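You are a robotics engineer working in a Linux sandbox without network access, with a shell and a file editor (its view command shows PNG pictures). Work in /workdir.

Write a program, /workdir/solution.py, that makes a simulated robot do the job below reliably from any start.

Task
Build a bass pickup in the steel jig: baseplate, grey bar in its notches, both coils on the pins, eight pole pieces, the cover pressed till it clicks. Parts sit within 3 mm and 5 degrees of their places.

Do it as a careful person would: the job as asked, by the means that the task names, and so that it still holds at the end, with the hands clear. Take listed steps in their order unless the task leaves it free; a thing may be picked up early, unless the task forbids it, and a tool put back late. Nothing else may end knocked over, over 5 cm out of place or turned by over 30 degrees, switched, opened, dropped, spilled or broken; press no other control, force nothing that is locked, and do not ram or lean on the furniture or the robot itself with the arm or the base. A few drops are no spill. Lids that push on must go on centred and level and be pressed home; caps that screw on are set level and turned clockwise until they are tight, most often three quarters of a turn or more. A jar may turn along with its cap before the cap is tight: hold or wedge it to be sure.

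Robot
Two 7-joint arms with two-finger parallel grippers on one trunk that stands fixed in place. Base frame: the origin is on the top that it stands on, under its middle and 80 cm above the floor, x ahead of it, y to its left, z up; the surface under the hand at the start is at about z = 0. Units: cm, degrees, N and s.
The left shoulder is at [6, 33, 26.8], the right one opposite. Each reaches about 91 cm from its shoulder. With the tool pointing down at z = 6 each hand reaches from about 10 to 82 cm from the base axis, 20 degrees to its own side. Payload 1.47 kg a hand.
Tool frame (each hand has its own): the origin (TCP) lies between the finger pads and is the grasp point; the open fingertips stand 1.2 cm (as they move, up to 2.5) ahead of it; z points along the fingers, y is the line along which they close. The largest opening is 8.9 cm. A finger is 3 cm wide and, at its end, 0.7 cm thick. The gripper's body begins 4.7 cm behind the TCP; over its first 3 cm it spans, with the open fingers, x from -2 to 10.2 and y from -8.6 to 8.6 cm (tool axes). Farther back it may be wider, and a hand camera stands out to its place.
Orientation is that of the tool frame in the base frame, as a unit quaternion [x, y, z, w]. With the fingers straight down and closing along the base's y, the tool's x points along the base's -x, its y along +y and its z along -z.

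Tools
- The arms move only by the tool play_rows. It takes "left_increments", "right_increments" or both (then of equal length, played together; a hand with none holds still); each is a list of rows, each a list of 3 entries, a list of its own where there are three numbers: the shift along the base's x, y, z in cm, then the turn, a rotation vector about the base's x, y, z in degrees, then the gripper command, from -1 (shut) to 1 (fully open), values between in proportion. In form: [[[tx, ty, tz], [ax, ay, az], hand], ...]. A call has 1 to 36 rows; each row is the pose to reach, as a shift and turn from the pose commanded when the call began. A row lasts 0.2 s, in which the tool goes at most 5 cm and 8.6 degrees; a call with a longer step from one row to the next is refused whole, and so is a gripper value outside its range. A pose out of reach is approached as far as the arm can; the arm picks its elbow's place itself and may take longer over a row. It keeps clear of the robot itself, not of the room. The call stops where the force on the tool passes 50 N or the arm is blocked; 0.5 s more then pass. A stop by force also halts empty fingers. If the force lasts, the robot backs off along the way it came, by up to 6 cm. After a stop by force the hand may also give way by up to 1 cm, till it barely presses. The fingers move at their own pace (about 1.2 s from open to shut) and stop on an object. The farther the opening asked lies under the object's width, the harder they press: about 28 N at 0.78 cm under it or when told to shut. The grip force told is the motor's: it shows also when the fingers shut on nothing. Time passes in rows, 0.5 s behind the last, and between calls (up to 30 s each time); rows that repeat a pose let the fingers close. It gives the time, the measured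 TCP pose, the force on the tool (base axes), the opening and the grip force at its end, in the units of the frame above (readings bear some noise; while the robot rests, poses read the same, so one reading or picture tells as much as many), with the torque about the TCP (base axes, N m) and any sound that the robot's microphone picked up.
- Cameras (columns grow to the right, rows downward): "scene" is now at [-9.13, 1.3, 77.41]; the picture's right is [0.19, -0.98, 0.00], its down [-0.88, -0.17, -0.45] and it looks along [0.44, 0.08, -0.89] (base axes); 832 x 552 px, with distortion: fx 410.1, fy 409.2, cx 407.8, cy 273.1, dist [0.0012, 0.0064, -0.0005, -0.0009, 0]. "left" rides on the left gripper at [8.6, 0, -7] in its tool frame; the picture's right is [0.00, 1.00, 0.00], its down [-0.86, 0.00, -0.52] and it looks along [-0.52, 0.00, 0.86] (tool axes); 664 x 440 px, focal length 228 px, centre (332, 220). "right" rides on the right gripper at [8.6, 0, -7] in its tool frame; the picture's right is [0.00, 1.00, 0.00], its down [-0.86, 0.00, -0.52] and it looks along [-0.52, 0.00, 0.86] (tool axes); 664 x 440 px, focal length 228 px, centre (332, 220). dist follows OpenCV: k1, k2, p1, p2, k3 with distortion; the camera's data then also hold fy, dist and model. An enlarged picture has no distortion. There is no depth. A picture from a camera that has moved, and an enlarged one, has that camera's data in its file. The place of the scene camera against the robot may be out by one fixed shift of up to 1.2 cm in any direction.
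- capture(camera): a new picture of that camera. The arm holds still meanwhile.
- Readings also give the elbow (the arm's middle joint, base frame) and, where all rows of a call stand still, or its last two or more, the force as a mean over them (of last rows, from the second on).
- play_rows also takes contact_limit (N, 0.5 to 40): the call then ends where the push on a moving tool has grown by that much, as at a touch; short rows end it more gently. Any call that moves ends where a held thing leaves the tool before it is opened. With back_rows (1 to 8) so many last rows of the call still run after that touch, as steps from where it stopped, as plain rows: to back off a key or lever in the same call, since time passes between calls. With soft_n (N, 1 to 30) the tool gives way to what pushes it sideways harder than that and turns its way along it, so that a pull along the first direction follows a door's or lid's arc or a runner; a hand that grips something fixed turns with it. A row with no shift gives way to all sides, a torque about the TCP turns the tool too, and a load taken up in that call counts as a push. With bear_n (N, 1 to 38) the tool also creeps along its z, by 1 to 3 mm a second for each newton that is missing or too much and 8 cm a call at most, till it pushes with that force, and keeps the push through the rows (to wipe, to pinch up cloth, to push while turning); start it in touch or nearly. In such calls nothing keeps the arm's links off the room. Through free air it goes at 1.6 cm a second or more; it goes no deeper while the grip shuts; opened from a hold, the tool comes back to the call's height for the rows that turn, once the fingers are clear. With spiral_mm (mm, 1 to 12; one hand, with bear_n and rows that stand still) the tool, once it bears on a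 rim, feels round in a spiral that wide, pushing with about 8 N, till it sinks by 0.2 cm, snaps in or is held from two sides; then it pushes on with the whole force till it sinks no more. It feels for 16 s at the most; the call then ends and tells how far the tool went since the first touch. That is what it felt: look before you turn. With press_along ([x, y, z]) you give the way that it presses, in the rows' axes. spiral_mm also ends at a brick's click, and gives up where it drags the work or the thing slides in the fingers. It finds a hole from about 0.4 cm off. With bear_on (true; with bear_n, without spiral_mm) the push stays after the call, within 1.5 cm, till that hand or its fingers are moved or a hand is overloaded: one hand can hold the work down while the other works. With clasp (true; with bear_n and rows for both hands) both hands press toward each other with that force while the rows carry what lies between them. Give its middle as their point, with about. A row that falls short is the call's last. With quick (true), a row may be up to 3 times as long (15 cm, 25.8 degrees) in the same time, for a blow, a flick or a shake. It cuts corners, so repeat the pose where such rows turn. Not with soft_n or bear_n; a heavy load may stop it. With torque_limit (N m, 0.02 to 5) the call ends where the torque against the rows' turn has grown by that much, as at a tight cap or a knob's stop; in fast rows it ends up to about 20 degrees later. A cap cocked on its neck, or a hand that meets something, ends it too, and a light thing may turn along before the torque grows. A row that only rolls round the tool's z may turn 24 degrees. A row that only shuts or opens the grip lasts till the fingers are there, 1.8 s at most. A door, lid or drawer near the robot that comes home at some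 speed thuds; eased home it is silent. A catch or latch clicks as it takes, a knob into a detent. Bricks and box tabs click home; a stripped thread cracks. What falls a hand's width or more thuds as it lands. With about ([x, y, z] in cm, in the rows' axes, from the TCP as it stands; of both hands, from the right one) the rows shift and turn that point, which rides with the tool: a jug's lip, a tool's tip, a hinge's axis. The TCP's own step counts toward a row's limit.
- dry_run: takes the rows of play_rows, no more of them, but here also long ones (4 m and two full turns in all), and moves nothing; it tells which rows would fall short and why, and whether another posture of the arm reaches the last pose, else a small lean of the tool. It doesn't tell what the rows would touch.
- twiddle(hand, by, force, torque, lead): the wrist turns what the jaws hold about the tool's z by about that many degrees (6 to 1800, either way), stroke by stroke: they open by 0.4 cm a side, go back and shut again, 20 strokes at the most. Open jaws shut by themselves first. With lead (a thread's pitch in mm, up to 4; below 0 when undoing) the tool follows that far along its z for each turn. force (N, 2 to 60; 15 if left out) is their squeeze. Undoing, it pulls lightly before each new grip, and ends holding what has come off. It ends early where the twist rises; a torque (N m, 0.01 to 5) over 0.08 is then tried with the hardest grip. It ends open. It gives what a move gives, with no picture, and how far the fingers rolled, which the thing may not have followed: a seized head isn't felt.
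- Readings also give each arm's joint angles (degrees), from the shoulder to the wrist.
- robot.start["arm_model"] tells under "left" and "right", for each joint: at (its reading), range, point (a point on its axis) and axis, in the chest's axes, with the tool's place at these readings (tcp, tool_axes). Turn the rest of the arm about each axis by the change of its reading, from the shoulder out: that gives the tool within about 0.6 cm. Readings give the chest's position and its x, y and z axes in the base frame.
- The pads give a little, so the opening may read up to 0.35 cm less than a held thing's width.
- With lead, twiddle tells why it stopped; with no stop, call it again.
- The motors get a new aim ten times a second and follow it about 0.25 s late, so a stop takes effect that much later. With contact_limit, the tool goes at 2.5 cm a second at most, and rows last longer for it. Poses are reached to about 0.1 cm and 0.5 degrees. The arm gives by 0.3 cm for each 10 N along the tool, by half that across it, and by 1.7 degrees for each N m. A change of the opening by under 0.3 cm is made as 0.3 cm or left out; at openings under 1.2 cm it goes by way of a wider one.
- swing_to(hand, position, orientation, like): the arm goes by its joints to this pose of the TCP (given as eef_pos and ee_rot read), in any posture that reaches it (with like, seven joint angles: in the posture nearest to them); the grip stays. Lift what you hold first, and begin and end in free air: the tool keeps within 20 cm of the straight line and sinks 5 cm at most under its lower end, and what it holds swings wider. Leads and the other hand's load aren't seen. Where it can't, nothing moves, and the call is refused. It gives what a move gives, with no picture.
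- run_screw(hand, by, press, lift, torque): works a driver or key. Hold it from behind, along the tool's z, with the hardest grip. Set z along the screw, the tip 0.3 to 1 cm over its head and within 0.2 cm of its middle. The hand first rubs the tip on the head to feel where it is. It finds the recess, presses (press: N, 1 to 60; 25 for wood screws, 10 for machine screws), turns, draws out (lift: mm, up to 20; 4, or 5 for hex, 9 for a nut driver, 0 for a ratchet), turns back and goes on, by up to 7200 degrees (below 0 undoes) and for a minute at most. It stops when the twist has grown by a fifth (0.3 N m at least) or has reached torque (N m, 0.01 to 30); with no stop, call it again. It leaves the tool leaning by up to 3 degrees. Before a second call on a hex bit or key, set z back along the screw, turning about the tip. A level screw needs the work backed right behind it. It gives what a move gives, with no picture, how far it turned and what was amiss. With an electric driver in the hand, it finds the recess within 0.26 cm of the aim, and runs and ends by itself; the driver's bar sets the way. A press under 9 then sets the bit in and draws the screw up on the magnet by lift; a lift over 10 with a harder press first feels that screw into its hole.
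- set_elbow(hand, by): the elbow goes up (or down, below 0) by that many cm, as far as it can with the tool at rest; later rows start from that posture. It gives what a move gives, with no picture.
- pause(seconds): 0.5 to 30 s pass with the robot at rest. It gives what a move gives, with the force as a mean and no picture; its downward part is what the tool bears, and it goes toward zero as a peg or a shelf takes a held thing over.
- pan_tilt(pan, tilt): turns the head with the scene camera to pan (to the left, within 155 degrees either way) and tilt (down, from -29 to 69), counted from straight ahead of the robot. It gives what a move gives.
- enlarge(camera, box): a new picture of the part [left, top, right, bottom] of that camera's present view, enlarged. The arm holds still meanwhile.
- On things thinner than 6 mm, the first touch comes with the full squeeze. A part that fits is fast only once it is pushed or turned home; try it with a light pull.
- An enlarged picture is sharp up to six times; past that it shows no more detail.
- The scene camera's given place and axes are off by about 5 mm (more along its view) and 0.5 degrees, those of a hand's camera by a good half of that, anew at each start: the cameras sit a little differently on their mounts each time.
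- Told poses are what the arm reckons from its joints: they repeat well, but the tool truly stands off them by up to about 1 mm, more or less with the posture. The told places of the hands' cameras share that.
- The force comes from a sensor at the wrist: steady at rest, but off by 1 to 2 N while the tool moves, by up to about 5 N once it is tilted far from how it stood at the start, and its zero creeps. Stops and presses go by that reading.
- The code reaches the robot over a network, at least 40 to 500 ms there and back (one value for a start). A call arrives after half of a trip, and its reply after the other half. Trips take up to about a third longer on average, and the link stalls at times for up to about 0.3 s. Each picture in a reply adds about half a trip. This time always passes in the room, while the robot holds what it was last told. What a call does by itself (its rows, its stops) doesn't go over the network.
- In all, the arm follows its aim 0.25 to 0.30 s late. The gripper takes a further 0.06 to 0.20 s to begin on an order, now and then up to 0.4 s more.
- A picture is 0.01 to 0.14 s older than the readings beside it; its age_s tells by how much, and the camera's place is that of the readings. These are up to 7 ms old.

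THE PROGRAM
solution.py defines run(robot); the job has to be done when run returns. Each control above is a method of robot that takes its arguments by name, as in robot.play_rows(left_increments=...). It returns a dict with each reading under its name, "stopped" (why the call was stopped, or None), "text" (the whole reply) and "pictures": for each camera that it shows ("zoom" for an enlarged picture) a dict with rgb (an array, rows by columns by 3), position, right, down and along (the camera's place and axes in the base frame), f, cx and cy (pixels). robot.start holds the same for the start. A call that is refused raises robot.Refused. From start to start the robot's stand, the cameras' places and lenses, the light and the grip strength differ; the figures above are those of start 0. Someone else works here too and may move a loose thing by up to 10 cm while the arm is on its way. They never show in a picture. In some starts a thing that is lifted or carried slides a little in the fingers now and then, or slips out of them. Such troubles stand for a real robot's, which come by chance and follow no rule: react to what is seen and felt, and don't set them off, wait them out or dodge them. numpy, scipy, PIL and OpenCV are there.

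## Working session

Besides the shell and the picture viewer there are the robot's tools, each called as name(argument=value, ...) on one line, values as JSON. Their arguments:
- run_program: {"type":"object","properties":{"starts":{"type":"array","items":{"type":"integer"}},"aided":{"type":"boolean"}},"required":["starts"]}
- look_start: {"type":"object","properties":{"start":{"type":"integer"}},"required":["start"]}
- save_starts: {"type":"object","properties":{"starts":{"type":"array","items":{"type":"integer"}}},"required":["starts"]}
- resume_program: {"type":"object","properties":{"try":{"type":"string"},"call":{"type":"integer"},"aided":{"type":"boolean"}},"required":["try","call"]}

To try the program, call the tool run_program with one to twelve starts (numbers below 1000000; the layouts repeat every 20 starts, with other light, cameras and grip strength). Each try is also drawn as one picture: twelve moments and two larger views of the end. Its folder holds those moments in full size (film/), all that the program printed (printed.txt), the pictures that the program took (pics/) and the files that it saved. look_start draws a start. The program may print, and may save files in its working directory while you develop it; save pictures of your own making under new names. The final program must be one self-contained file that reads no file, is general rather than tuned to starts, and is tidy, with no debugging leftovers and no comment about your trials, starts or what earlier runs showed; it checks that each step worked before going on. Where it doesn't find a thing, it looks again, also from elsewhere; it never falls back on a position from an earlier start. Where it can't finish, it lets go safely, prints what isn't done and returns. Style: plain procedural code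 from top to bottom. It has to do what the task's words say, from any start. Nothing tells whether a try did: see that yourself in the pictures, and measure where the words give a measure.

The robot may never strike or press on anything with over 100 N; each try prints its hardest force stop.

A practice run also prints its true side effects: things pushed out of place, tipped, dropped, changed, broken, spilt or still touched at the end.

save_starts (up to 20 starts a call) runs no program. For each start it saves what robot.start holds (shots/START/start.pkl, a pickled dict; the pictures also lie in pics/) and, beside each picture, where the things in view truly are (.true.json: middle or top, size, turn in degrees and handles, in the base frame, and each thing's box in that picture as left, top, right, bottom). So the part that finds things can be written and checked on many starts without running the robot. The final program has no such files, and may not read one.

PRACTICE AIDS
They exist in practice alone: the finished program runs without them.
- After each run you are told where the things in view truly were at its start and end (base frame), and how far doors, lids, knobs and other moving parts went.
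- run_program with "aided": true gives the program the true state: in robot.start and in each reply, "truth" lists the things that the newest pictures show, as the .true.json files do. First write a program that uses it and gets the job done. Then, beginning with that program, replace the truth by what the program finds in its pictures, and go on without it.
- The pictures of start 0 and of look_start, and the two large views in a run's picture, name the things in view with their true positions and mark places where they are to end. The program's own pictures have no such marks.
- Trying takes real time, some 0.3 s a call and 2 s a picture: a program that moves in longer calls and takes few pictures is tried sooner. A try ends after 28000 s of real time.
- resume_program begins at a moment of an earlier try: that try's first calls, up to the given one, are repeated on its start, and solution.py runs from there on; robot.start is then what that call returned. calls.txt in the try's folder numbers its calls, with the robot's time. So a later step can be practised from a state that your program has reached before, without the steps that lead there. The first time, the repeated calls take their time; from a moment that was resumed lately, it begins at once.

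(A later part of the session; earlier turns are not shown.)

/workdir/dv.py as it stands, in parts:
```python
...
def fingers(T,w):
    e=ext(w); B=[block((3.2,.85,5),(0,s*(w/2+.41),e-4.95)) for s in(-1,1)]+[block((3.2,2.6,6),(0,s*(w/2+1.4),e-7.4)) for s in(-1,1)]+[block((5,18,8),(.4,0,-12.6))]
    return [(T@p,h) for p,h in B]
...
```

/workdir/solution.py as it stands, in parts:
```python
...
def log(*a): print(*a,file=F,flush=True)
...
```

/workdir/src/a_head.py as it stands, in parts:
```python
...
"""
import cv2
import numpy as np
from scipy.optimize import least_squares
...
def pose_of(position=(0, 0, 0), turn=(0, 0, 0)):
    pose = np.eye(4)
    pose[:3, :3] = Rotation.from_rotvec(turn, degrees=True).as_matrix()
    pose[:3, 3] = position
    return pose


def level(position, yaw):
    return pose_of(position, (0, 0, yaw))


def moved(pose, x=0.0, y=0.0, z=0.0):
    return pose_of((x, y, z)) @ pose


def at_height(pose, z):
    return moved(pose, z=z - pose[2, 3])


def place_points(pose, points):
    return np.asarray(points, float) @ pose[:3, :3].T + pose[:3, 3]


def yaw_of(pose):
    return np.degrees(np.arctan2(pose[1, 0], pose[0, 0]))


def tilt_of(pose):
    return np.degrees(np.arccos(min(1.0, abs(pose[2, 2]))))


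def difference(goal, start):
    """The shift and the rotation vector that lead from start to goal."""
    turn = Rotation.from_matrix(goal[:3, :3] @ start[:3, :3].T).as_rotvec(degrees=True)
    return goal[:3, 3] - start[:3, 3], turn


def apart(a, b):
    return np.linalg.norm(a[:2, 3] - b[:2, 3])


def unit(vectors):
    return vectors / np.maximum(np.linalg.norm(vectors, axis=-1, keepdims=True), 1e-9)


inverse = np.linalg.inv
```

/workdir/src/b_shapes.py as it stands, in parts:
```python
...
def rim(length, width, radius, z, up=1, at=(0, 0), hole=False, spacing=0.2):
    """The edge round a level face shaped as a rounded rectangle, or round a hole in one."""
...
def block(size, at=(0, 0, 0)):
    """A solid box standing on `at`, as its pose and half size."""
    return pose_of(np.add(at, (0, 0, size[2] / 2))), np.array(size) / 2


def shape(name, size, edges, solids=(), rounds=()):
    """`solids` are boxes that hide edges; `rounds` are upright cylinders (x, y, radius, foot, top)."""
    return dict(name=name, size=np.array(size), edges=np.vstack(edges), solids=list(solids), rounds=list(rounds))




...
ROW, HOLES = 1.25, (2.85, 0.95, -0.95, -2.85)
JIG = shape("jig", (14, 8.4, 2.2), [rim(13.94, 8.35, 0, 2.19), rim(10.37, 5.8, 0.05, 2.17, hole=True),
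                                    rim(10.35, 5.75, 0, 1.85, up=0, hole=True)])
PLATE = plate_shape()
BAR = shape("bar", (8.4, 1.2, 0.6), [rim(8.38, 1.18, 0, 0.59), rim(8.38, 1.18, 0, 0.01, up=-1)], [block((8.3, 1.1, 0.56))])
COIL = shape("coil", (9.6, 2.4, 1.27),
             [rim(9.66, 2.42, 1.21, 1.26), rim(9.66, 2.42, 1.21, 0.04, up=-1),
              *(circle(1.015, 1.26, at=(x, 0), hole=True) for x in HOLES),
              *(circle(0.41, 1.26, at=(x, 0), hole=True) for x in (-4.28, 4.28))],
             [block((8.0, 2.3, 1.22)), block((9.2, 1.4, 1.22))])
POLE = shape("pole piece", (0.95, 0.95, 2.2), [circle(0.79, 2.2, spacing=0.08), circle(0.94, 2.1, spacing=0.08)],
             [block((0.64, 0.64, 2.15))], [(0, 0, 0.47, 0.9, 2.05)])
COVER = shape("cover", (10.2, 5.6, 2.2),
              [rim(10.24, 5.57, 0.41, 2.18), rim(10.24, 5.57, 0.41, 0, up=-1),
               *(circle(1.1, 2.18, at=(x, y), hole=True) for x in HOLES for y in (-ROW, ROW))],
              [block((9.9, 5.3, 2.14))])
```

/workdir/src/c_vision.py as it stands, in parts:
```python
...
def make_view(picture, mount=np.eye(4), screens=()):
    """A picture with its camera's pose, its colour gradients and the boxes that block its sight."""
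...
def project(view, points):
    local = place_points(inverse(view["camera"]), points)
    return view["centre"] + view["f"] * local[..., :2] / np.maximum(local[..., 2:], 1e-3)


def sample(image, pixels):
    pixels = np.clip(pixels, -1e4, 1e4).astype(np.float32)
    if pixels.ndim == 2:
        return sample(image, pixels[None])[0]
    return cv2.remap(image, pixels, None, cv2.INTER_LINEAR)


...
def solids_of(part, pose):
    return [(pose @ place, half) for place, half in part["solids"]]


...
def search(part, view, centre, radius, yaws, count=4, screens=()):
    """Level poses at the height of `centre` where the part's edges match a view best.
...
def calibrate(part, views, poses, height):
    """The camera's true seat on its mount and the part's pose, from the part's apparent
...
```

```bash
cd /workdir && python - <<'EOF'
import re
p='src/a_head.py'; s=open(p).read()
s=s.replace('import cv2\nimport numpy','from itertools import product\nfrom types import SimpleNamespace\n\nimport cv2\nimport numpy')
open(p,'w').write(s)
p='src/b_shapes.py'; s=open(p).read()
s=s.replace('''rim(10.35, 5.75, 0, 1.85, up=0, hole=True)])''','''rim(10.35, 5.75, 0, 1.85, up=0, hole=True)], [block((13.8, 8.2, 1.7))])''')
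s+='''FALLEN_POLE = shape("fallen pole piece", (2.2, 0.95, 0.95), [rim(2.2, 0.98, 0.12, 0.475, spacing=0.08)], [block((2.1, 0.9, 0.45))])
'''
open(p,'w').write(s)
EOF
cat > src/d_arm.py <<'EOF'


# ---------------------------------------------------------------- the arm

class Slipped(Exception):
    """The held part has left the fingers."""


class Stuck(Exception):
    """The job can't go on."""


DOWN = pose_of(turn=(0, 180, 0))
SHOULDER = pose_of((6, 33, 26.8))
NEAREST, FARTHEST = 20.5, 68
WIDE_OPEN = 8.9
# The arm's usual posture, and a folded one for places closer than NEAREST to the shoulder.
POSTURES = {False: dict(like=[30, -10, -10, 140, 0, 50, -70], yaw=90),
            True: dict(like=[87, -26, -72, 135, 150, -56, -56], yaw=-90)}


def fingertip(width):
    """How far the fingertips stand ahead of the TCP at this opening."""
    return np.sqrt(5.75 ** 2 - (width / 2 - 0.8) ** 2) - 3.23


def finger_boxes(tool, width):
    tip = fingertip(width)
    boxes = [block((5, 18, 8), (0.4, 0, -12.6))]
    for side in (-1, 1):
        boxes += [block((3.2, 0.85, 5), (0, side * (width / 2 + 0.41), tip - 4.95)),
                  block((3.2, 2.6, 6), (0, side * (width / 2 + 1.4), tip - 7.4))]
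    return [(tool @ pose, half) for pose, half in boxes]


def hand_pose(reading, hand):
    turn = Rotation.from_quat(reading[hand + "_ee_rot"]).as_rotvec(degrees=True)
    return pose_of(reading[hand + "_eef_pos"], turn)


def command(cell, control, **arguments):
    """Call the robot, keep its readings, and notice a part that has slipped out."""
    reply = getattr(cell.robot, control)(**arguments)
    if "left_eef_pos" in reply:
        cell.tool, cell.width = hand_pose(reply, "left"), reply["left_gripper_width"]
    cell.clicked |= any("heard" in line and ("snap" in line or "click" in line) for line in reply["text"].splitlines())
    if cell.held and ("left the tool" in (reply.get("stopped") or "") or cell.width < cell.held["size"][1] - 0.5):
        cell.held = None
        raise Slipped
    return reply


def path_through(start, goals, step):
    path = []
    for goal in goals:
        shift, turn = difference(goal, start)
        count = int(max(np.linalg.norm(shift) / step, np.linalg.norm(turn) / 8)) + 1
        for share in np.arange(1, count + 1) / count:
            path.append(pose_of(start[:3, 3] + share * shift, share * turn))
            path[-1][:3, :3] = path[-1][:3, :3] @ start[:3, :3]
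        start = goal
    return path


def rows_of(path, start, opening):
    return [[*(v.tolist() for v in difference(pose, start)), 2 * opening / WIDE_OPEN - 1] for pose in path]


def move(cell, *goals, step=4.5, **feel):
    """Take the hand through the goals in straight lines. Returns False if it was stopped."""
    start, path = cell.tool, path_through(cell.tool, goals, step)
    for first in range(0, len(path), 36):
        stretch = path[first:first + 36]
        if command(cell, "play_rows", left_increments=rows_of(stretch, start, cell.opening), **feel)["stopped"]:
            return False
        start = stretch[-1]
    return True


def set_fingers(cell, opening):
    cell.opening = max(0.0, opening)
    command(cell, "play_rows", left_increments=rows_of([cell.tool] * 3, cell.tool, cell.opening))


def let_go(cell):
    """Open the fingers a little and rise clear of the work."""
    cell.held = None
    set_fingers(cell, min(WIDE_OPEN, max(cell.width, cell.opening) + 0.9))
    move(cell, at_height(cell.tool, max(cell.tool[2, 3] + 1, cell.bench + 10)))


def swing(cell, place, folded):
    posture = POSTURES[folded]
    turn = Rotation.from_matrix((level(place, posture["yaw"]) @ DOWN)[:3, :3])
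    command(cell, "swing_to", hand="left", position=[float(v) for v in place],
            orientation=turn.as_quat().tolist(), like=posture["like"])
    cell.folded = folded


def facing(pose, folded=False):
    """The same pose of a part, turned end for end if that suits the wrist better."""
    suits = (yaw_of(pose) - POSTURES[folded]["yaw"] + 45) % 360 < 180
    return pose if suits else pose @ level((0, 0, 0), 180)


def travel(cell, goal, opening, folded=False):
    """Take the empty hand to a goal above the work, changing the arm's posture if need be."""
    cell.opening = opening
    if folded != cell.folded:
        place = (34, 28, 19)
        travel(cell, level(place, POSTURES[cell.folded]["yaw"]) @ DOWN, opening, cell.folded)
        swing(cell, place, folded)
    height = max(cell.tool[2, 3], goal[2, 3])
    if not move(cell, at_height(cell.tool, height), at_height(goal, height), goal):
        raise Stuck("the arm was stopped on its way")


def zoom_box(view, points):
    """The smallest part of a picture, of the same shape, that holds these points."""
    pixels, size = project(view, points), np.array(view["rgb"].shape[1::-1])
    half = size / 2 * np.clip((np.ptp(pixels, axis=0) / size).max(), 1 / 6, 1)
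    middle = np.clip((pixels.min(0) + pixels.max(0)) / 2, half, size - half)
    return [int(v) for v in (*(middle - half), *(middle + half))]


def corners_of(pose, size):
    return place_points(pose, np.array(list(product((-0.5, 0.5), (-0.5, 0.5), (0, 1)))) * size)


def photograph(cell, pose, size):
    """A view from the hand camera, enlarged round a box of this size that stands at `pose`."""
    box = zoom_box({**cell.lens, "camera": cell.tool @ cell.seat}, corners_of(pose, size))
    view = make_view(command(cell, "enlarge", camera="left", box=box)["pictures"]["zoom"], cell.mount)
    cell.tool = view["told"] @ inverse(cell.seat)
    view["screens"] = finger_boxes(cell.tool, cell.width)
    return view
EOF
cat > src/e_find.py <<'EOF'


# ---------------------------------------------------------------- finding things

LEVEL_SLACK = (0.3, 0.3, 0.5, 0.2, 0.2, 3)
LOOSE_SLACK = (0.3, 0.3, 0.4, 3, 3, 3)


def best_fit(part, guesses, views, slack, reach, screens=()):
    return max((fit(part, guess, views, slack, reach, screens) for guess in guesses), key=lambda found: found[1])


def flat(pose):
    return level(pose[:3, 3], yaw_of(pose))


def colour_at(views, pose, points):
    return np.median([sample(view["rgb"], project(view, place_points(pose, points))) for view in views], axis=(0, 1))


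def spot_jig(cell):
    """Roughly where the jig stands, as seen from the head."""
    for pan in (0, 25, -25):
        centre = np.array((30 * np.cos(np.radians(pan)), 30 * np.sin(np.radians(pan)) + 4, 1.5))
        command(cell, "pan_tilt", pan=pan, tilt=63)
        whole = make_view(command(cell, "capture", camera="scene")["pictures"]["scene"])
        box = zoom_box(whole, corners_of(pose_of(centre), (30, 50, 3)))
        view = make_view(command(cell, "enlarge", camera="scene", box=box)["pictures"]["zoom"])
        pose, support = best_fit(JIG, search(JIG, view, centre, 18, range(0, 180, 3)), [view], LEVEL_SLACK, 0.4)
        if support > 0.6:
            return facing(flat(pose))
    raise Stuck("the jig is not in sight")


def measure_jig(cell, rough):
    """See the jig from all sides and feel its height; that also calibrates the hand camera."""
    views, poses = [], []
    for height, turn, radius in ((17, 0, 4), (9.5, -90, 1.5), (9.5, 0, 1.5), (9.5, 90, 1.5), (9.5, 180, 1.5), (13, 90, 1.5)):
        travel(cell, rough @ level((0, 0, height), turn) @ DOWN, WIDE_OPEN)
        view = photograph(cell, moved(rough, z=1), JIG["size"] + (radius, radius, -1))
        guesses = search(JIG, view, rough[:3, 3], radius, yaw_of(rough) + np.array([-2, 0, 2]))
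        pose, support = best_fit(JIG, guesses, [view], (0.3, 0.3, 0.4, 0.7, 0.7, 1), 0.3)
        if support > 0.6:
            views.append(view)
            poses.append(pose)
            rough = level(np.mean([pose[:3, 3] for pose in poses], axis=0), yaw_of(pose))
    if len(views) < 4:
        raise Stuck("the jig can't be measured")
    on_rim = moved(rough, z=2.2 + fingertip(6.6)) @ DOWN
    travel(cell, moved(on_rim, z=1.5), 6.6)
    if move(cell, moved(on_rim, z=-1.5), step=0.1, contact_limit=2.5):
        raise Stuck("the jig can't be felt where it is seen")
    cell.bench = cell.tool[2, 3] - fingertip(cell.width) - 2.21
    move(cell, at_height(cell.tool, cell.bench + 10))
    cell.mount, pose = calibrate(JIG, views, poses, cell.bench)
    cell.built["jig"] = (JIG, flat(pose))
    cell.grey = colour_at(views, pose, [(x, y, 2.2) for x in (-6, 6) for y in (-3, 0, 3)])


def is_taken(cell, part, pose):
    """Whether the middle of a part at this pose would lie inside something already known."""
    middle = place_points(pose, (0, 0, part["size"][2] / 2))
    return any(np.all(np.abs(place_points(inverse(box), middle)) < half + 0.2)
               for thing in [*cell.loose, *cell.built.values(), *cell.ignored] for box, half in solids_of(*thing))


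def is_genuine(cell, part, pose, views):
    """Tell the bar from strips of wood by its grey, and the cover from a finished pickup by its empty holes."""
    if part is BAR:
        red, _, blue = colour_at(views, pose, [(x, 0, 0.6) for x in range(-3, 4)]) / cell.grey
        return abs(np.log(red / blue)) < 0.15
    if part is COVER and apart(pose, cell.built["jig"][1]) > 4:
        holes, face = (colour_at(views, pose, [(x, y, 2.2) for x in HOLES for y in rows]).sum()
                       for rows in ((-ROW, ROW), (-2.3, 0, 2.3)))
        return holes < 1.3 * face
    return True


def survey(cell, centre, parts, heights, radius=14):
    """Look down on an area from two places, and note the loose parts that lie there at these heights."""
    stand = level((*centre[:2, 3], cell.bench + 8 + 0.9 * radius), 90) @ DOWN
    outward = stand[:2, 3] - SHOULDER[:2, 3]
    stand[:2, 3] = SHOULDER[:2, 3] + unit(outward) * np.clip(np.linalg.norm(outward), NEAREST + 2, FARTHEST - 10)
    views = []
    for side in (0, 8):
        travel(cell, moved(stand, x=side), WIDE_OPEN)
        views.append(photograph(cell, at_height(centre, cell.bench), (2 * radius, 2 * radius, 2)))
    for part in parts:
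        yaws, count = ([90], 24) if part is POLE else (range(0, 180, 10), 8) if part is FALLEN_POLE else (range(0, 180, 4), 4)
        found = [fit(part, guess, views, LEVEL_SLACK, 0.3) for height in heights for view in views
                 for guess in search(part, view, (*centre[:2, 3], cell.bench + height), radius, yaws, count)]
        for pose, support in sorted(found, key=lambda one: -one[1]):
            if support > 0.7 and not is_taken(cell, part, pose):
                (cell.loose if is_genuine(cell, part, pose, views) else cell.ignored).append((part, pose))


def take_stock(cell):
    """Find the parts on both sides of the jig. Where the flat ones lie, there will be room later."""
    for end in (-20, 20):
        survey(cell, cell.built["jig"][1] @ pose_of((end, 0, 0)), (COVER, PLATE, COIL, BAR, POLE), [0.3])
    cell.spots = [at_height(flat(pose), cell.bench) for kind in (PLATE, COIL) for part, pose in cell.loose if part is kind]


def choose_part(cell, kind, lost_at):
    """Take the nearest loose part of a kind off the list, looking for it first if it is lost."""
    kinds, jig = [POLE, FALLEN_POLE] if kind is POLE else [kind], cell.built["jig"][1]
    near = jig if lost_at is None else lost_at
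    areas = [moved(jig, x, y) for x in (0, 18, -14) for y in (0, -20, 20, -38, 38)]
    for area in [lost_at, *sorted(areas, key=lambda area: apart(area, near))]:
        if area is not None:
            survey(cell, area, kinds, (0.3, 2.2, 3.6, -1.3), radius=11)
        choice = [k for k, (part, _) in enumerate(cell.loose) if any(part is one for one in kinds)]
        if choice:
            return cell.loose.pop(min(choice, key=lambda k: apart(cell.loose[k][1], near)))
    raise Stuck(f"no {kind['name']} can be found")
EOF
cat > src/f_job.py <<'EOF'


# ---------------------------------------------------------------- the steps of the job

def step_of(name, part, on, place, depth, entry, enough):
    """`place` is the part's seat in the frame of the step `on`. The fingertips reach `depth` under its top.
    Aimed amiss it lands `entry` above its seat; it may be let go once it is down to `enough`."""
    return SimpleNamespace(name=name, part=part, on=on, place=pose_of(place), depth=depth, entry=entry, enough=enough)


STEPS = [step_of("baseplate", PLATE, "jig", (0, 0, 1.8), 1.72, 0.4, 0.55),
         step_of("bar", BAR, "baseplate", (0, 0, 0.39), 0.5, 0.56, 0.28),
         step_of("coil 1", COIL, "baseplate", (0, -ROW, 0.95), 0.9, 0.83, 0.4),
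         step_of("coil 2", COIL, "baseplate", (0, ROW, 0.95), 0.45, 0.83, 0.64),
         *(step_of(f"pole piece {n + 1}", POLE, coil, (x, 0, -0.56), 0.9, 1.82, 1.45)
           for n, (x, coil) in enumerate(product(sorted(HOLES), ("coil 1", "coil 2")))),
         step_of("cover", COVER, "baseplate", (0, 0, 0.39), 1.7, 1.85, 0.3)]
POLE_STEPS = [step for step in STEPS if step.part is POLE]


def seat_of(cell, step):
    return cell.built[step.on][1] @ step.place


def built_solids(cell, but=None):
    return [box for name, thing in cell.built.items() if name != but for box in solids_of(*thing)]


def look_at(cell, part, pose, radius):
    """The pose of a part that should lie within `radius` of `pose`, or None if it doesn't."""
    view = photograph(cell, pose, part["size"] + (2 * radius, 2 * radius, 0))
    yaws = yaw_of(pose) + np.array([0] if part is POLE else [-8, -4, 0, 4, 8])
    guesses = [pose, *search(part, view, pose[:3, 3], radius, yaws, 2)]
    slack = (0.3, 0.3, 0.05, 0.1, 0.1, 3) if part["size"][0] < 3 else LOOSE_SLACK
    seen, support = best_fit(part, guesses, [view], slack, 0.2, built_solids(cell))
    return seen if support > 0.6 else None


def pick(cell, part, pose, depth):
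    """Grip a loose part across its width. Returns its pose in the tool's frame, or None if it isn't there."""
    length, width, height = part["size"]
    folded = apart(pose, SHOULDER) < NEAREST
    pose = facing(pose, folded)
    travel(cell, moved(flat(pose), z=height + 6.5) @ DOWN, width + 0.9, folded)
    pose = look_at(cell, part, pose, 1.0)
    if pose is None:
        return None
    for along, turn, play in ((0, 0, 0.9), (0, 0, 0.45), (-2, 0, 0.45), (2, 0, 0.45)):
        grasp = flat(pose @ pose_of((along, 0, height - depth))) @ pose_of((0, 0, fingertip(width)), (0, 0, turn)) @ DOWN
        travel(cell, moved(grasp, z=depth + 1), width + play, folded)
        if not move(cell, grasp, step=0.25, contact_limit=3):
            move(cell, moved(cell.tool, z=fingertip(width) - fingertip(cell.width) + 0.08))
        seen = look_at(cell, part, pose, 0.5)
        if seen is None or apart(seen, pose) > 0.4:
            return None
        if cell.tool[2, 3] < grasp[2, 3] + 0.15:
            set_fingers(cell, width - 1)
            if abs(cell.width - width) > 0.3:
                return None
            cell.held = part
            grip = inverse(cell.tool @ DOWN) @ seen
            pitch = difference(grip, np.eye(4))[1][1]
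            return DOWN @ pose_of(grip[:3, 3] * (1, 0, 1), (0, pitch, 0))
    return None


def carry(cell, grip, goal):
    """Lift the held part clear of its neighbours and bring it to `goal`, passing over the jig."""
    start = cell.tool @ grip
    height = max(start[2, 3] + 1, cell.bench + 3.4, goal[2, 3])
    move(cell, at_height(start, height) @ inverse(grip), step=1.2)
    move(cell, at_height(goal, height) @ inverse(grip), goal @ inverse(grip), step=2)


def measure_grip(cell, grip, view):
    """The held part's pose in the tool's frame, which changes if it slides; None if it isn't seen."""
    part, expected = cell.held, cell.tool @ grip
    if part is POLE:
        slack, tips = (0.1, 0.03, 0.03, 1, 2, 0.1), [0]
    else:
        slack, tips = (0.2, 0.05, 0.1, 0.5, 2, 0.5), [0, -6, 6]
    pose, support = fit(part, expected, [view], slack, 0.12)
    if support < 0.7:
        guesses = [moved(expected, z=-slide) @ pose_of(turn=(0, tip, 0)) for slide in np.arange(0, 1, 0.15) for tip in tips]
        pose, support = best_fit(part, guesses, [view], slack, 0.15)
    return inverse(cell.tool) @ pose if support > 0.5 else None


def set_aside(cell, grip):
    """Put the held part down where another has left room, to take it up afresh."""
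    part = cell.held
    spot = next((spot for spot in cell.spots if apart(spot, SHOULDER) > NEAREST + 1
                 and all(apart(spot, pose) > 5 for _, pose in cell.loose)), None)
    if spot is None:
        raise Stuck(f"there is no room to put the {part['name']} down")
    spot = facing(spot, cell.folded)
    carry(cell, grip, moved(spot, z=3))
    move(cell, moved(spot, z=-0.5) @ inverse(grip), step=0.15, contact_limit=3)
    pose = at_height(flat(cell.tool @ grip), cell.bench)
    let_go(cell)
    cell.loose.append((part, pose))


def lower_into(cell, step, grip):
    """Lower the held part into its seat; where it lands on something, hop about a little. Returns whether it went in."""
    seat = seat_of(cell, step)
    goal = seat @ inverse(grip)
    move(cell, moved(goal, z=step.entry + 0.25), step=0.25, contact_limit=4)
    hops = [(0, 0)] + [(r * np.cos(a), r * np.sin(a)) for r, n in ((0.1, 6), (0.2, 10)) for a in np.arange(n) * 2 * np.pi / n]
    for hop in hops:
        aim = moved(goal, *hop)
        height = cell.tool[2, 3] + (0.3 if any(hop) else 0)
        move(cell, at_height(cell.tool, height), at_height(aim, height), moved(aim, z=-0.3), step=0.1, contact_limit=4)
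        if cell.tool[2, 3] - goal[2, 3] < step.enough:
            return True
    return False


def put_in(cell, step, grip):
    """Bring the held part over its seat, see how it sits in the fingers, and lower it in."""
    for _ in range(2):
        seat = seat_of(cell, step)
        carry(cell, grip, moved(seat, z=step.entry + 1.3))
        view = photograph(cell, cell.tool @ grip, step.part["size"] + (1.5, 1.5, 0))
        seen = measure_grip(cell, grip, view)
        if seen is None or tilt_of(cell.tool @ seen) > 6:
            break
        grip = seen
        if lower_into(cell, step, grip):
            if step.part is COVER:
                move(cell, moved(cell.tool, z=-1.3), step=0.1, contact_limit=30)
            return let_go(cell)
    set_aside(cell, grip)


def inspect(cell, steps):
    """Measure the jig and what it holds anew, and note which of these steps' parts are in their seats."""
    jig, views = cell.built["jig"][1], []
    for side in (-3.5, 3.5):
        travel(cell, jig @ pose_of((2.5, side, 10)) @ DOWN, cell.opening)
        views.append(photograph(cell, moved(jig, z=2), (14.8, 9.2, 2)))
    expected = {step.name: (step.part, seat_of(cell, step)) for step in steps}
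    things, shift = {**cell.built, **expected}, np.eye(4)
    for name, (part, pose) in things.items():
        if part is POLE or (part is not JIG and part is not COVER and "cover" in things) or name in expected:
            cell.built[name] = (part, shift @ pose)
            continue
        screens = [box for other, thing in things.items() if other != name for box in solids_of(thing[0], shift @ thing[1])]
        seen, support = fit(part, shift @ pose, views, (0.15, 0.15, 0.01, 0.05, 0.05, 1), 0.25 if part is JIG else 0.1, screens)
        if part is JIG:
            shift = flat(seen) @ inverse(pose)
        cell.built[name] = (part, at_height(flat(seen), pose[2, 3]) if support > 0.5 and part is not BAR else shift @ pose)
    for step in steps:
        seat = seat_of(cell, step)
        slack = (0.06, 0.06, 0.15, 0.5, 0.5, 0.1) if step.part is POLE else (0.1, 0.1, 0.15, 1, 1, 1)
        seen, support = fit(step.part, seat, views, slack, 0.15, built_solids(cell, step.name))
        shift, turn = difference(seen, seat)
        if support > 0.6 and np.abs(shift).max() < 0.2 and np.linalg.norm(turn) < 2.5:
            cell.built[step.name] = (step.part, at_height(flat(seen), seat[2, 3]))
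        else:
            del cell.built[step.name]


def build(cell):
    lost_at, setbacks = None, 0
    while (step := next((step for step in STEPS if step.name not in cell.built), None)):
        part, pose = choose_part(cell, step.part, lost_at)
        lost_at = None
        try:
            grip = pick(cell, part, pose, step.depth)
            if grip is None:
                lost_at = pose
                let_go(cell)
            elif cell.folded or tilt_of(cell.tool @ grip) > 3:
                set_aside(cell, grip)
            else:
                put_in(cell, step, grip)
                lost_at = cell.tool
        except Slipped:
            lost_at = cell.tool
            let_go(cell)
        if apart(cell.tool, cell.built["jig"][1]) < 9:
            inspect(cell, POLE_STEPS if step.part is POLE else [step])
        if step.name in cell.built:
            lost_at, setbacks = None, 0
        elif (setbacks := setbacks + 1) > 9:
            raise Stuck(f"the {step.name} doesn't go into its place")


def run(robot):
    tool, lens = hand_pose(robot.start, "left"), make_view(robot.start["pictures"]["left"])
    cell = SimpleNamespace(robot=robot, tool=tool, lens=lens, seat=inverse(tool) @ lens["told"], mount=np.eye(4),
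                           width=WIDE_OPEN, opening=WIDE_OPEN, folded=False, held=None, clicked=False,
                           bench=0.0, grey=None, built={}, loose=[], ignored=[], spots=[])
    try:
        rough = spot_jig(cell)
        right = hand_pose(robot.start, "right")
        parked = right.copy()
        parked[:3, 3] = (44, rough[1, 3] - 30, 55)
        command(cell, "play_rows", right_increments=rows_of(path_through(right, [parked], 4.5), right, WIDE_OPEN))
        swing(cell, (*rough[:2, 3], 28), folded=False)
        measure_jig(cell, rough)
        take_stock(cell)
        build(cell)
        print("The pickup is built.", "clicked" if cell.clicked else "no click")
    except (Stuck, robot.Refused) as reason:
        print(f"Stopped: {reason}. Not done:", ", ".join(step.name for step in STEPS if step.name not in cell.built))
    let_go(cell)
    move(cell, at_height(cell.tool, cell.bench + 22))
EOF
cat > src/z_dev.py <<'EOF'


# ================= DEV ONLY
import sys as _sys, pickle as _pickle, time as _time, traceback as _tb
_D = dict(n=0, t=0, F=None, truth=None, cell=None, ev=[])
def _log(*a):
    if _D['F'] is None: _D['F'] = open('log.txt', 'w')
    print(f"{_D['t']:.0f}", *a, file=_D['F'], flush=True)
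def _p(T): return '(%.2f %.2f %.2f y%.1f t%.1f)' % (*T[:3, 3], yaw_of(T), tilt_of(T)) if T is not None else 'None'
def _who(k=2):
    f = _sys._getframe(k); o = []
    while f and len(o) < 2:
        n = f.f_code.co_name
        if not n.startswith(('_', '<')) and n not in ('move', 'command', 'best_fit', 'photograph', 'fit'): o.append(n)
        f = f.f_back
    return '<'.join(o)
_command, _photograph, _fit, _best_fit, _survey, _inspect, _run, _genuine, _lower, _choose = command, photograph, fit, best_fit, survey, inspect, run, is_genuine, lower_into, choose_part
def command(cell, control, **a):
    _D['cell'] = cell
    try: r = _command(cell, control, **a)
    except Slipped:
        _log('SLIPPED', _who(), _p(cell.tool)); _D['ev'].append('slip@%d' % _D['t']); raise
    _D['t'] = r.get('t', _D['t']); _D['truth'] = r.get('truth'); _D['r'] = r
    if control == 'enlarge': _D['pic'] = r['pictures']['zoom']
    if 'left_eef_pos' in r:
        _log('   .', _who(), control if control != 'play_rows' else '', _p(cell.tool @ DOWN), 'w', cell.width, 'F', r['left_wrist_force'], (r['stopped'] or '')[15:60].replace('(left hand): the ', ''), [l for l in r['text'].splitlines() if 'heard' in l] or '', np.round(r['left_joint angles']).astype(int).tolist())
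    return r
def photograph(cell, pose, size):
    v = _photograph(cell, pose, size); _D['n'] += 1; v['n'] = _D['n']; who = _who()
    _log('PIC', _D['n'], who)
    pic = {**_D['pic'], 'rgb': cv2.imencode('.jpg', np.asarray(_D['pic']['rgb'], np.uint8), [1, 97, cv2.IMWRITE_JPEG_SAMPLING_FACTOR, cv2.IMWRITE_JPEG_SAMPLING_FACTOR_444])[1]}
    _pickle.dump(dict(pic=pic, tool=cell.tool, width=cell.width, mount=cell.mount, pose=pose, size=size, who=who, truth=_D['truth'], bench=cell.bench, grey=cell.grey, held=cell.held and cell.held['name'],
                      built={k: (p['name'], T) for k, (p, T) in cell.built.items()}, loose=[(p['name'], T) for p, T in cell.loose], ignored=[(p['name'], T) for p, T in cell.ignored]), open('p%03d.pkl' % _D['n'], 'wb'))
    return v
def fit(part, guess, views, slack, reach=0.15, screens=()):
    p, s = _fit(part, guess, views, slack, reach, screens); who = _who()
    if not _D.get('quiet') and not who.startswith('survey'):
        d, a = difference(p, guess); _log('  fit', who, part['name'], '%.2f' % s, _p(p), 'd', np.round(d, 2), np.round(a, 1))
    _D.setdefault('sup', {})[id(p)] = s
    return p, s
def best_fit(part, guesses, views, slack, reach, screens=()):
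    _D['quiet'] = 1; p, s = _best_fit(part, guesses, views, slack, reach, screens); _D['quiet'] = 0
    d, a = difference(p, guesses[0]); _log('  best', _who(), part['name'], '%.2f' % s, _p(p), 'd', np.round(d, 2), np.round(a, 1))
    return p, s
def is_genuine(cell, part, pose, views):
    g = _genuine(cell, part, pose, views); _log('  found', part['name'], '%.2f' % _D['sup'].get(id(pose), 0), _p(pose), 'ok' if g else 'IGNORED'); return g
def lower_into(cell, step, grip):
    n = _D.get('moves', 0); t = _D['t']; ok = _lower(cell, step, grip); h = (cell.tool @ grip)[2, 3] - seat_of(cell, step)[2, 3]
    k = _D['moves'] - n - 2
    _log('LOWER', step.name, ok, 'hops', k, 'height %.2f' % h, 'off', np.round(((cell.tool @ grip) - seat_of(cell, step))[:2, 3], 2))
    if k or not ok: _D['ev'].append(f'{step.name}:hops{k}' + ('' if ok else 'FAIL'))
    return ok
_move = move
def move(cell, *g, **k):
    _D['moves'] = _D.get('moves', 0) + 1; return _move(cell, *g, **k)
def choose_part(cell, kind, lost_at):
    if lost_at is not None: _D['ev'].append('lost:%s@%d' % (kind['name'], _D['t']))
    r = _choose(cell, kind, lost_at); _log('CHOSE', r[0]['name'], _p(r[1])); return r
def run(robot):
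    t0 = _time.time()
    try: _run(robot)
    except Exception: print(_tb.format_exc()[-700:])
    print('t', _D['t'], 'real', round(_time.time() - t0), 'pics', _D['n'], ' '.join(_D['ev']))
EOF
cat > mk.sh <<'EOF'
#!/bin/bash
cd /workdir
cat src/a_head.py src/b_shapes.py src/c_vision.py src/d_arm.py src/e_find.py src/f_job.py > final.py
if [ "$1" = final ]; then cp final.py solution.py; else cat final.py src/z_dev.py $1 > solution.py; fi
python -c "import solution" && wc -l final.py
EOF
chmod +x mk.sh; ./mk.sh
```

```text
798 final.py
```

run_program(starts=[4])

```text
start 4: the program ran to its end; ended at 117 s after 56 calls; force stops 0; side effects: none; picture: runs/017_start4/film.png
truly, at the start (base frame, cm): brass baseplate middle [34.7, 31.5, 2.5], turned -90.0 degrees; grey bar middle [20.8, 31.5, 2.6], turned -90.0 degrees; copper coil middle [26.7, 31.5, 2.2], turned -90.0 degrees; copper coil middle [31.7, 21.0, 2.2], turned 0.0 degrees; pole piece middle [20.7, -4.0, 2.7], turned -90.0 degrees; pole piece middle [20.7, -8.2, 2.7], turned -90.0 degrees; pole piece middle [20.7, -12.4, 2.7], turned -90.0 degrees; pole piece middle [20.7, -16.6, 2.7], turned -90.0 degrees; pole piece middle [24.9, -4.0, 2.7], turned -90.0 degrees; pole piece middle [24.9, -8.2, 2.7], turned -90.0 degrees; pole piece middle [24.9, -12.4, 2.7], turned -90.0 degrees; pole piece middle [24.9, -16.6, 2.7], turned -90.0 degrees; black pickup cover middle [33.0, -5.0, 2.7], turned 0.0 degrees; steel threaded insert middle [42.5, -5.0, 1.0], turned -70.0 degrees; brass threaded insert middle [45.5, 3.5, 1.0], turned -70.0 degrees; pine block middle [58.5, -13.0, 1.7], turned -85.0 degrees
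truly, at the end (base frame, cm): brass baseplate middle [28.2, 8.5, 4.3], turned -90.0 degrees; grey bar middle [20.9, 31.5, 2.6], turned -90.0 degrees; copper coil middle [26.7, 31.5, 2.2], turned -90.0 degrees; copper coil middle [31.7, 21.0, 2.2], turned 0.0 degrees; pole piece middle [20.7, -4.0, 2.7], turned -90.0 degrees; pole piece middle [20.7, -8.2, 2.7], turned -90.0 degrees; pole piece middle [20.7, -12.4, 2.7], turned -90.0 degrees; pole piece middle [20.7, -16.6, 2.7], turned -90.0 degrees; pole piece middle [24.9, -4.0, 2.7], turned -90.0 degrees; pole piece middle [24.9, -8.2, 2.7], turned -90.0 degrees; pole piece middle [24.9, -12.4, 2.7], turned -90.0 degrees; pole piece middle [24.9, -16.6, 2.7], turned -90.0 degrees; black pickup cover middle [33.0, -5.0, 2.7], turned 0.0 degrees; yellow cloth middle [30.7, 50.9, 2.0], its own corners [[34.5, 52.6, 0.1], [28.2, 59.8, 0.1], [34.9, 53.8, 0.1], [28.2, 39.6, 0.4]], 23% lying open; black neck bolt middle [45.0, 34.0, 4.0], turned -98.0 degrees; steel pickup jig middle [28.2, 8.5, 2.7], turned -90.0 degrees
truly, parts that move: left bench drawer slides from 0 (shut) to 340 (open) mm: 0 at the start, 0 to 0 on the way, 0 at the end
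Stopped: there is no room to put the bar down. Not done: bar, coil 1, coil 2, pole piece 1, pole piece 2, pole piece 3, pole piece 4, pole piece 5, pole piece 6, pole piece 7, pole piece 8, cover
t 116.9 real 111 pics 17
```

```bash
cd /workdir && grep -v '   \. ' runs/017_start4/log.txt | cut -c1-170
```

```text
1   best spot_jig<run jig 0.95 (29.51 7.95 2.20 y90.2 t0.3) d [-0.31 -0.07  0.7 ] [-0.  -0.3  0.2]
10 PIC 1 measure_jig<run
10   best measure_jig<run jig 0.91 (28.28 8.12 1.62 y90.5 t0.4) d [-0.07  0.21 -0.58] [0.3 0.4 0.3]
14 PIC 2 measure_jig<run
14   best measure_jig<run jig 0.94 (27.91 8.32 1.61 y90.3 t0.4) d [-0.01 -0.   -0.01] [ 0.1 -0.4 -0.2]
18 PIC 3 measure_jig<run
18   best measure_jig<run jig 0.83 (28.33 8.12 1.60 y90.3 t0.7) d [-0.04  0.02 -0.02] [0.7 0.2 0. ]
22 PIC 4 measure_jig<run
22   best measure_jig<run jig 0.80 (28.58 8.57 1.64 y90.7 t0.5) d [-0.03  0.02  0.03] [-0.5  0.   0.4]
26 PIC 5 measure_jig<run
26   best measure_jig<run jig 0.89 (28.10 8.74 1.57 y90.4 t0.7) d [ 0.03 -0.06 -0.05] [-0.7 -0.3 -0.3]
30 PIC 6 measure_jig<run
30   best measure_jig<run jig 0.79 (28.58 8.56 1.67 y90.7 t0.6) d [ 0.06 -0.01  0.06] [-0.6 -0.2  0.4]
43 PIC 7 survey<take_stock
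44 PIC 8 survey<take_stock
44   found cover 0.92 (33.00 -5.06 1.61 y0.2 t0.1) ok
44   found cover 0.79 (34.93 -15.04 2.09 y90.2 t0.1) IGNORED
44   found bar 0.92 (28.28 0.65 1.99 y0.3 t0.0) IGNORED
44   found pole piece 0.89 (20.69 -4.09 1.69 y90.0 t0.0) ok
44   found pole piece 0.88 (20.71 -8.30 1.70 y90.0 t0.0) ok
44   found pole piece 0.87 (24.90 -12.48 1.66 y90.0 t0.0) ok
44   found pole piece 0.87 (24.89 -4.09 1.71 y90.0 t0.0) ok
44   found pole piece 0.86 (24.89 -8.28 1.70 y90.0 t0.0) ok
44   found pole piece 0.84 (24.88 -16.70 1.56 y90.0 t0.0) ok
44   found pole piece 0.84 (20.68 -12.48 1.63 y90.0 t0.0) ok
44   found pole piece 0.81 (20.71 -16.70 1.65 y90.0 t0.0) ok
60 PIC 9 survey<take_stock
62 PIC 10 survey<take_stock
62   found baseplate 0.85 (34.75 31.46 1.67 y90.1 t0.0) ok
62   found baseplate 0.84 (34.75 31.46 1.67 y90.1 t0.0) ok
62   found coil 0.96 (26.74 31.45 1.68 y90.0 t0.1) ok
62   found coil 0.96 (31.77 20.93 1.69 y0.1 t0.0) ok
62   found bar 0.89 (28.28 16.09 1.82 y-0.0 t0.1) IGNORED
62   found bar 0.82 (20.80 31.45 2.27 y90.1 t0.0) ok
62   found bar 0.70 (17.71 22.85 2.38 y90.1 t0.0) IGNORED
62 CHOSE baseplate (34.75 31.46 1.67 y90.1 t0.0)
78 PIC 11 look_at<pick
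78   best look_at<pick baseplate 0.79 (34.76 31.45 1.70 y90.2 t0.2) d [ 0.01 -0.    0.03] [-0.1 -0.1  0.1]
83 PIC 12 look_at<pick
83   best look_at<pick baseplate 0.79 (34.76 31.57 1.64 y90.2 t0.5) d [ 0.    0.12 -0.06] [-0.4  0.1 -0. ]
89 PIC 13 put_in<build
89   fit measure_grip<put_in baseplate 0.67 (28.22 8.37 5.15 y90.2 t0.4) d [0.01 0.02 0.04] [0.6 0.  0.2]
89   best measure_grip<put_in baseplate 0.70 (28.23 8.34 5.19 y90.3 t0.1) d [ 0.02 -0.02  0.09] [0.3 0.1 0.3]
94 LOWER baseplate True hops 0 height 0.46 off [-0.06  0.  ]
98 PIC 14 inspect<build
99 PIC 15 inspect<build
99   fit inspect<build jig 0.83 (28.23 8.43 1.66 y90.2 t0.0) d [ 0.   -0.01  0.02] [ 0.  -0.  -0.1]
99   fit inspect<build baseplate 0.79 (28.25 8.46 3.50 y90.0 t0.5) d [0.02 0.03 0.05] [-0.  -0.5 -0.2]
99 CHOSE bar (20.80 31.45 2.27 y90.1 t0.0)
108 PIC 16 look_at<pick
108   best look_at<pick bar 0.91 (20.85 31.52 2.49 y-89.7 t1.2) d [0.05 0.07 0.22] [ 1.2 -0.1  0.3]
112 PIC 17 look_at<pick
112   best look_at<pick bar 0.95 (20.83 31.55 2.51 y-89.8 t1.3) d [-0.01  0.03  0.02] [ 0.1  0.2 -0.2]
```

```bash
cd /workdir && python - <<'EOF'
p='src/e_find.py'; s=open(p).read()
s=s.replace('''    middle = place_points(pose, (0, 0, part["size"][2] / 2))
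''','''    middle = solids_of(part, pose)[0][0][:3, 3]
''')
s=s.replace('''(cell.loose if is_genuine(cell, part, pose, views) else cell.ignored).append((part, pose))''','''if abs(pose[2, 3] - cell.bench) < 0.25:
                    pose = at_height(flat(pose), cell.bench)
                (cell.loose if is_genuine(cell, part, pose, views) else cell.ignored).append((part, pose))''')
s=s.replace('''LOOSE_SLACK = (0.3, 0.3, 0.4, 3, 3, 3)''','''RESTING_SLACK = (0.3, 0.3, 0.01, 0.05, 0.05, 3)''')
open(p,'w').write(s)
p='src/f_job.py'; s=open(p).read()
s=s.replace('''    slack = (0.3, 0.3, 0.05, 0.1, 0.1, 3) if part["size"][0] < 3 else LOOSE_SLACK
    seen, support = best_fit(part, guesses, [view], slack, 0.2, built_solids(cell))''','''    seen, support = best_fit(part, guesses, [view], RESTING_SLACK, 0.2, built_solids(cell))''')
open(p,'w').write(s)
EOF
./mk.sh
```

```text
799 final.py
```

run_program(starts=[4])

```text
start 4: the program ran to its end; ended at 499 s after 269 calls; force stops 0; side effects: none; picture: runs/018_start4/film.png
truly, at the start (base frame, cm): brass baseplate middle [34.7, 31.5, 2.5], turned -90.0 degrees; grey bar middle [20.8, 31.5, 2.6], turned -90.0 degrees; copper coil middle [26.7, 31.5, 2.2], turned -90.0 degrees; copper coil middle [31.7, 21.0, 2.2], turned 0.0 degrees; pole piece middle [20.7, -4.0, 2.7], turned -90.0 degrees; pole piece middle [20.7, -8.2, 2.7], turned -90.0 degrees; pole piece middle [20.7, -12.4, 2.7], turned -90.0 degrees; pole piece middle [20.7, -16.6, 2.7], turned -90.0 degrees; pole piece middle [24.9, -4.0, 2.7], turned -90.0 degrees; pole piece middle [24.9, -8.2, 2.7], turned -90.0 degrees; pole piece middle [24.9, -12.4, 2.7], turned -90.0 degrees; pole piece middle [24.9, -16.6, 2.7],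 turned -90.0 degrees; black pickup cover middle [33.0, -5.0, 2.7], turned 0.0 degrees; steel threaded insert middle [42.5, -5.0, 1.0], turned -70.0 degrees; brass threaded insert middle [45.5, 3.5, 1.0], turned -70.0 degrees; pine block middle [58.5, -13.0, 1.7], turned -85.0 degrees
truly, at the end (base frame, cm): brass baseplate middle [28.4, 8.3, 4.3], turned -90.0 degrees; copper coil middle [27.1, 8.3, 5.0], turned -90.0 degrees; copper coil middle [29.7, 8.3, 5.0], turned -90.0 degrees; pole piece middle [27.2, 5.5, 4.9], turned -89.0 degrees; pole piece middle [27.2, 7.3, 4.9], turned -89.0 degrees; pole piece middle [20.9, -12.5, 2.7], turned -90.0 degrees; pole piece middle [20.9, -16.7, 2.7], turned -90.0 degrees; pole piece middle [29.7, 5.4, 4.9], turned -90.0 degrees; pole piece middle [29.7, 7.4, 4.9], turned -90.0 degrees; pole piece middle [25.1, -12.5, 2.7], turned -90.0 degrees; pole piece middle [25.1, -16.7, 2.7], turned -90.0 degrees; black pickup cover middle [28.4, 8.3, 4.9], turned -90.0 degrees; steel pickup jig middle [28.4, 8.4, 2.7], turned -90.0 degrees; pickup assembly board middle [28.4, 8.4, 2.3], turned -90.0 degrees; cardboard sheet middle [33.9, 7.9, 0.2], turned -89.0 degrees; brass threaded insert middle [45.6, 3.4, 1.0], turned -70.0 degrees
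truly, parts that move: left bench drawer slides from 0 (shut) to 340 (open) mm: 0 at the start, 0 to 0 on the way, 0 at the end; right bench drawer slides from 0 (shut) to 340 (open) mm: 0 at the start, 0 to 0 on the way, 0 at the end
The pickup is built. clicked
t 499.1 real 753 pics 63 bar:hops2 coil 2:hops16FAIL coil 2:hops16FAIL lost:coil@306 coil 2:hops2 pole piece 2:hops2 pole piece 3:hops3 pole piece 4:hops3
```

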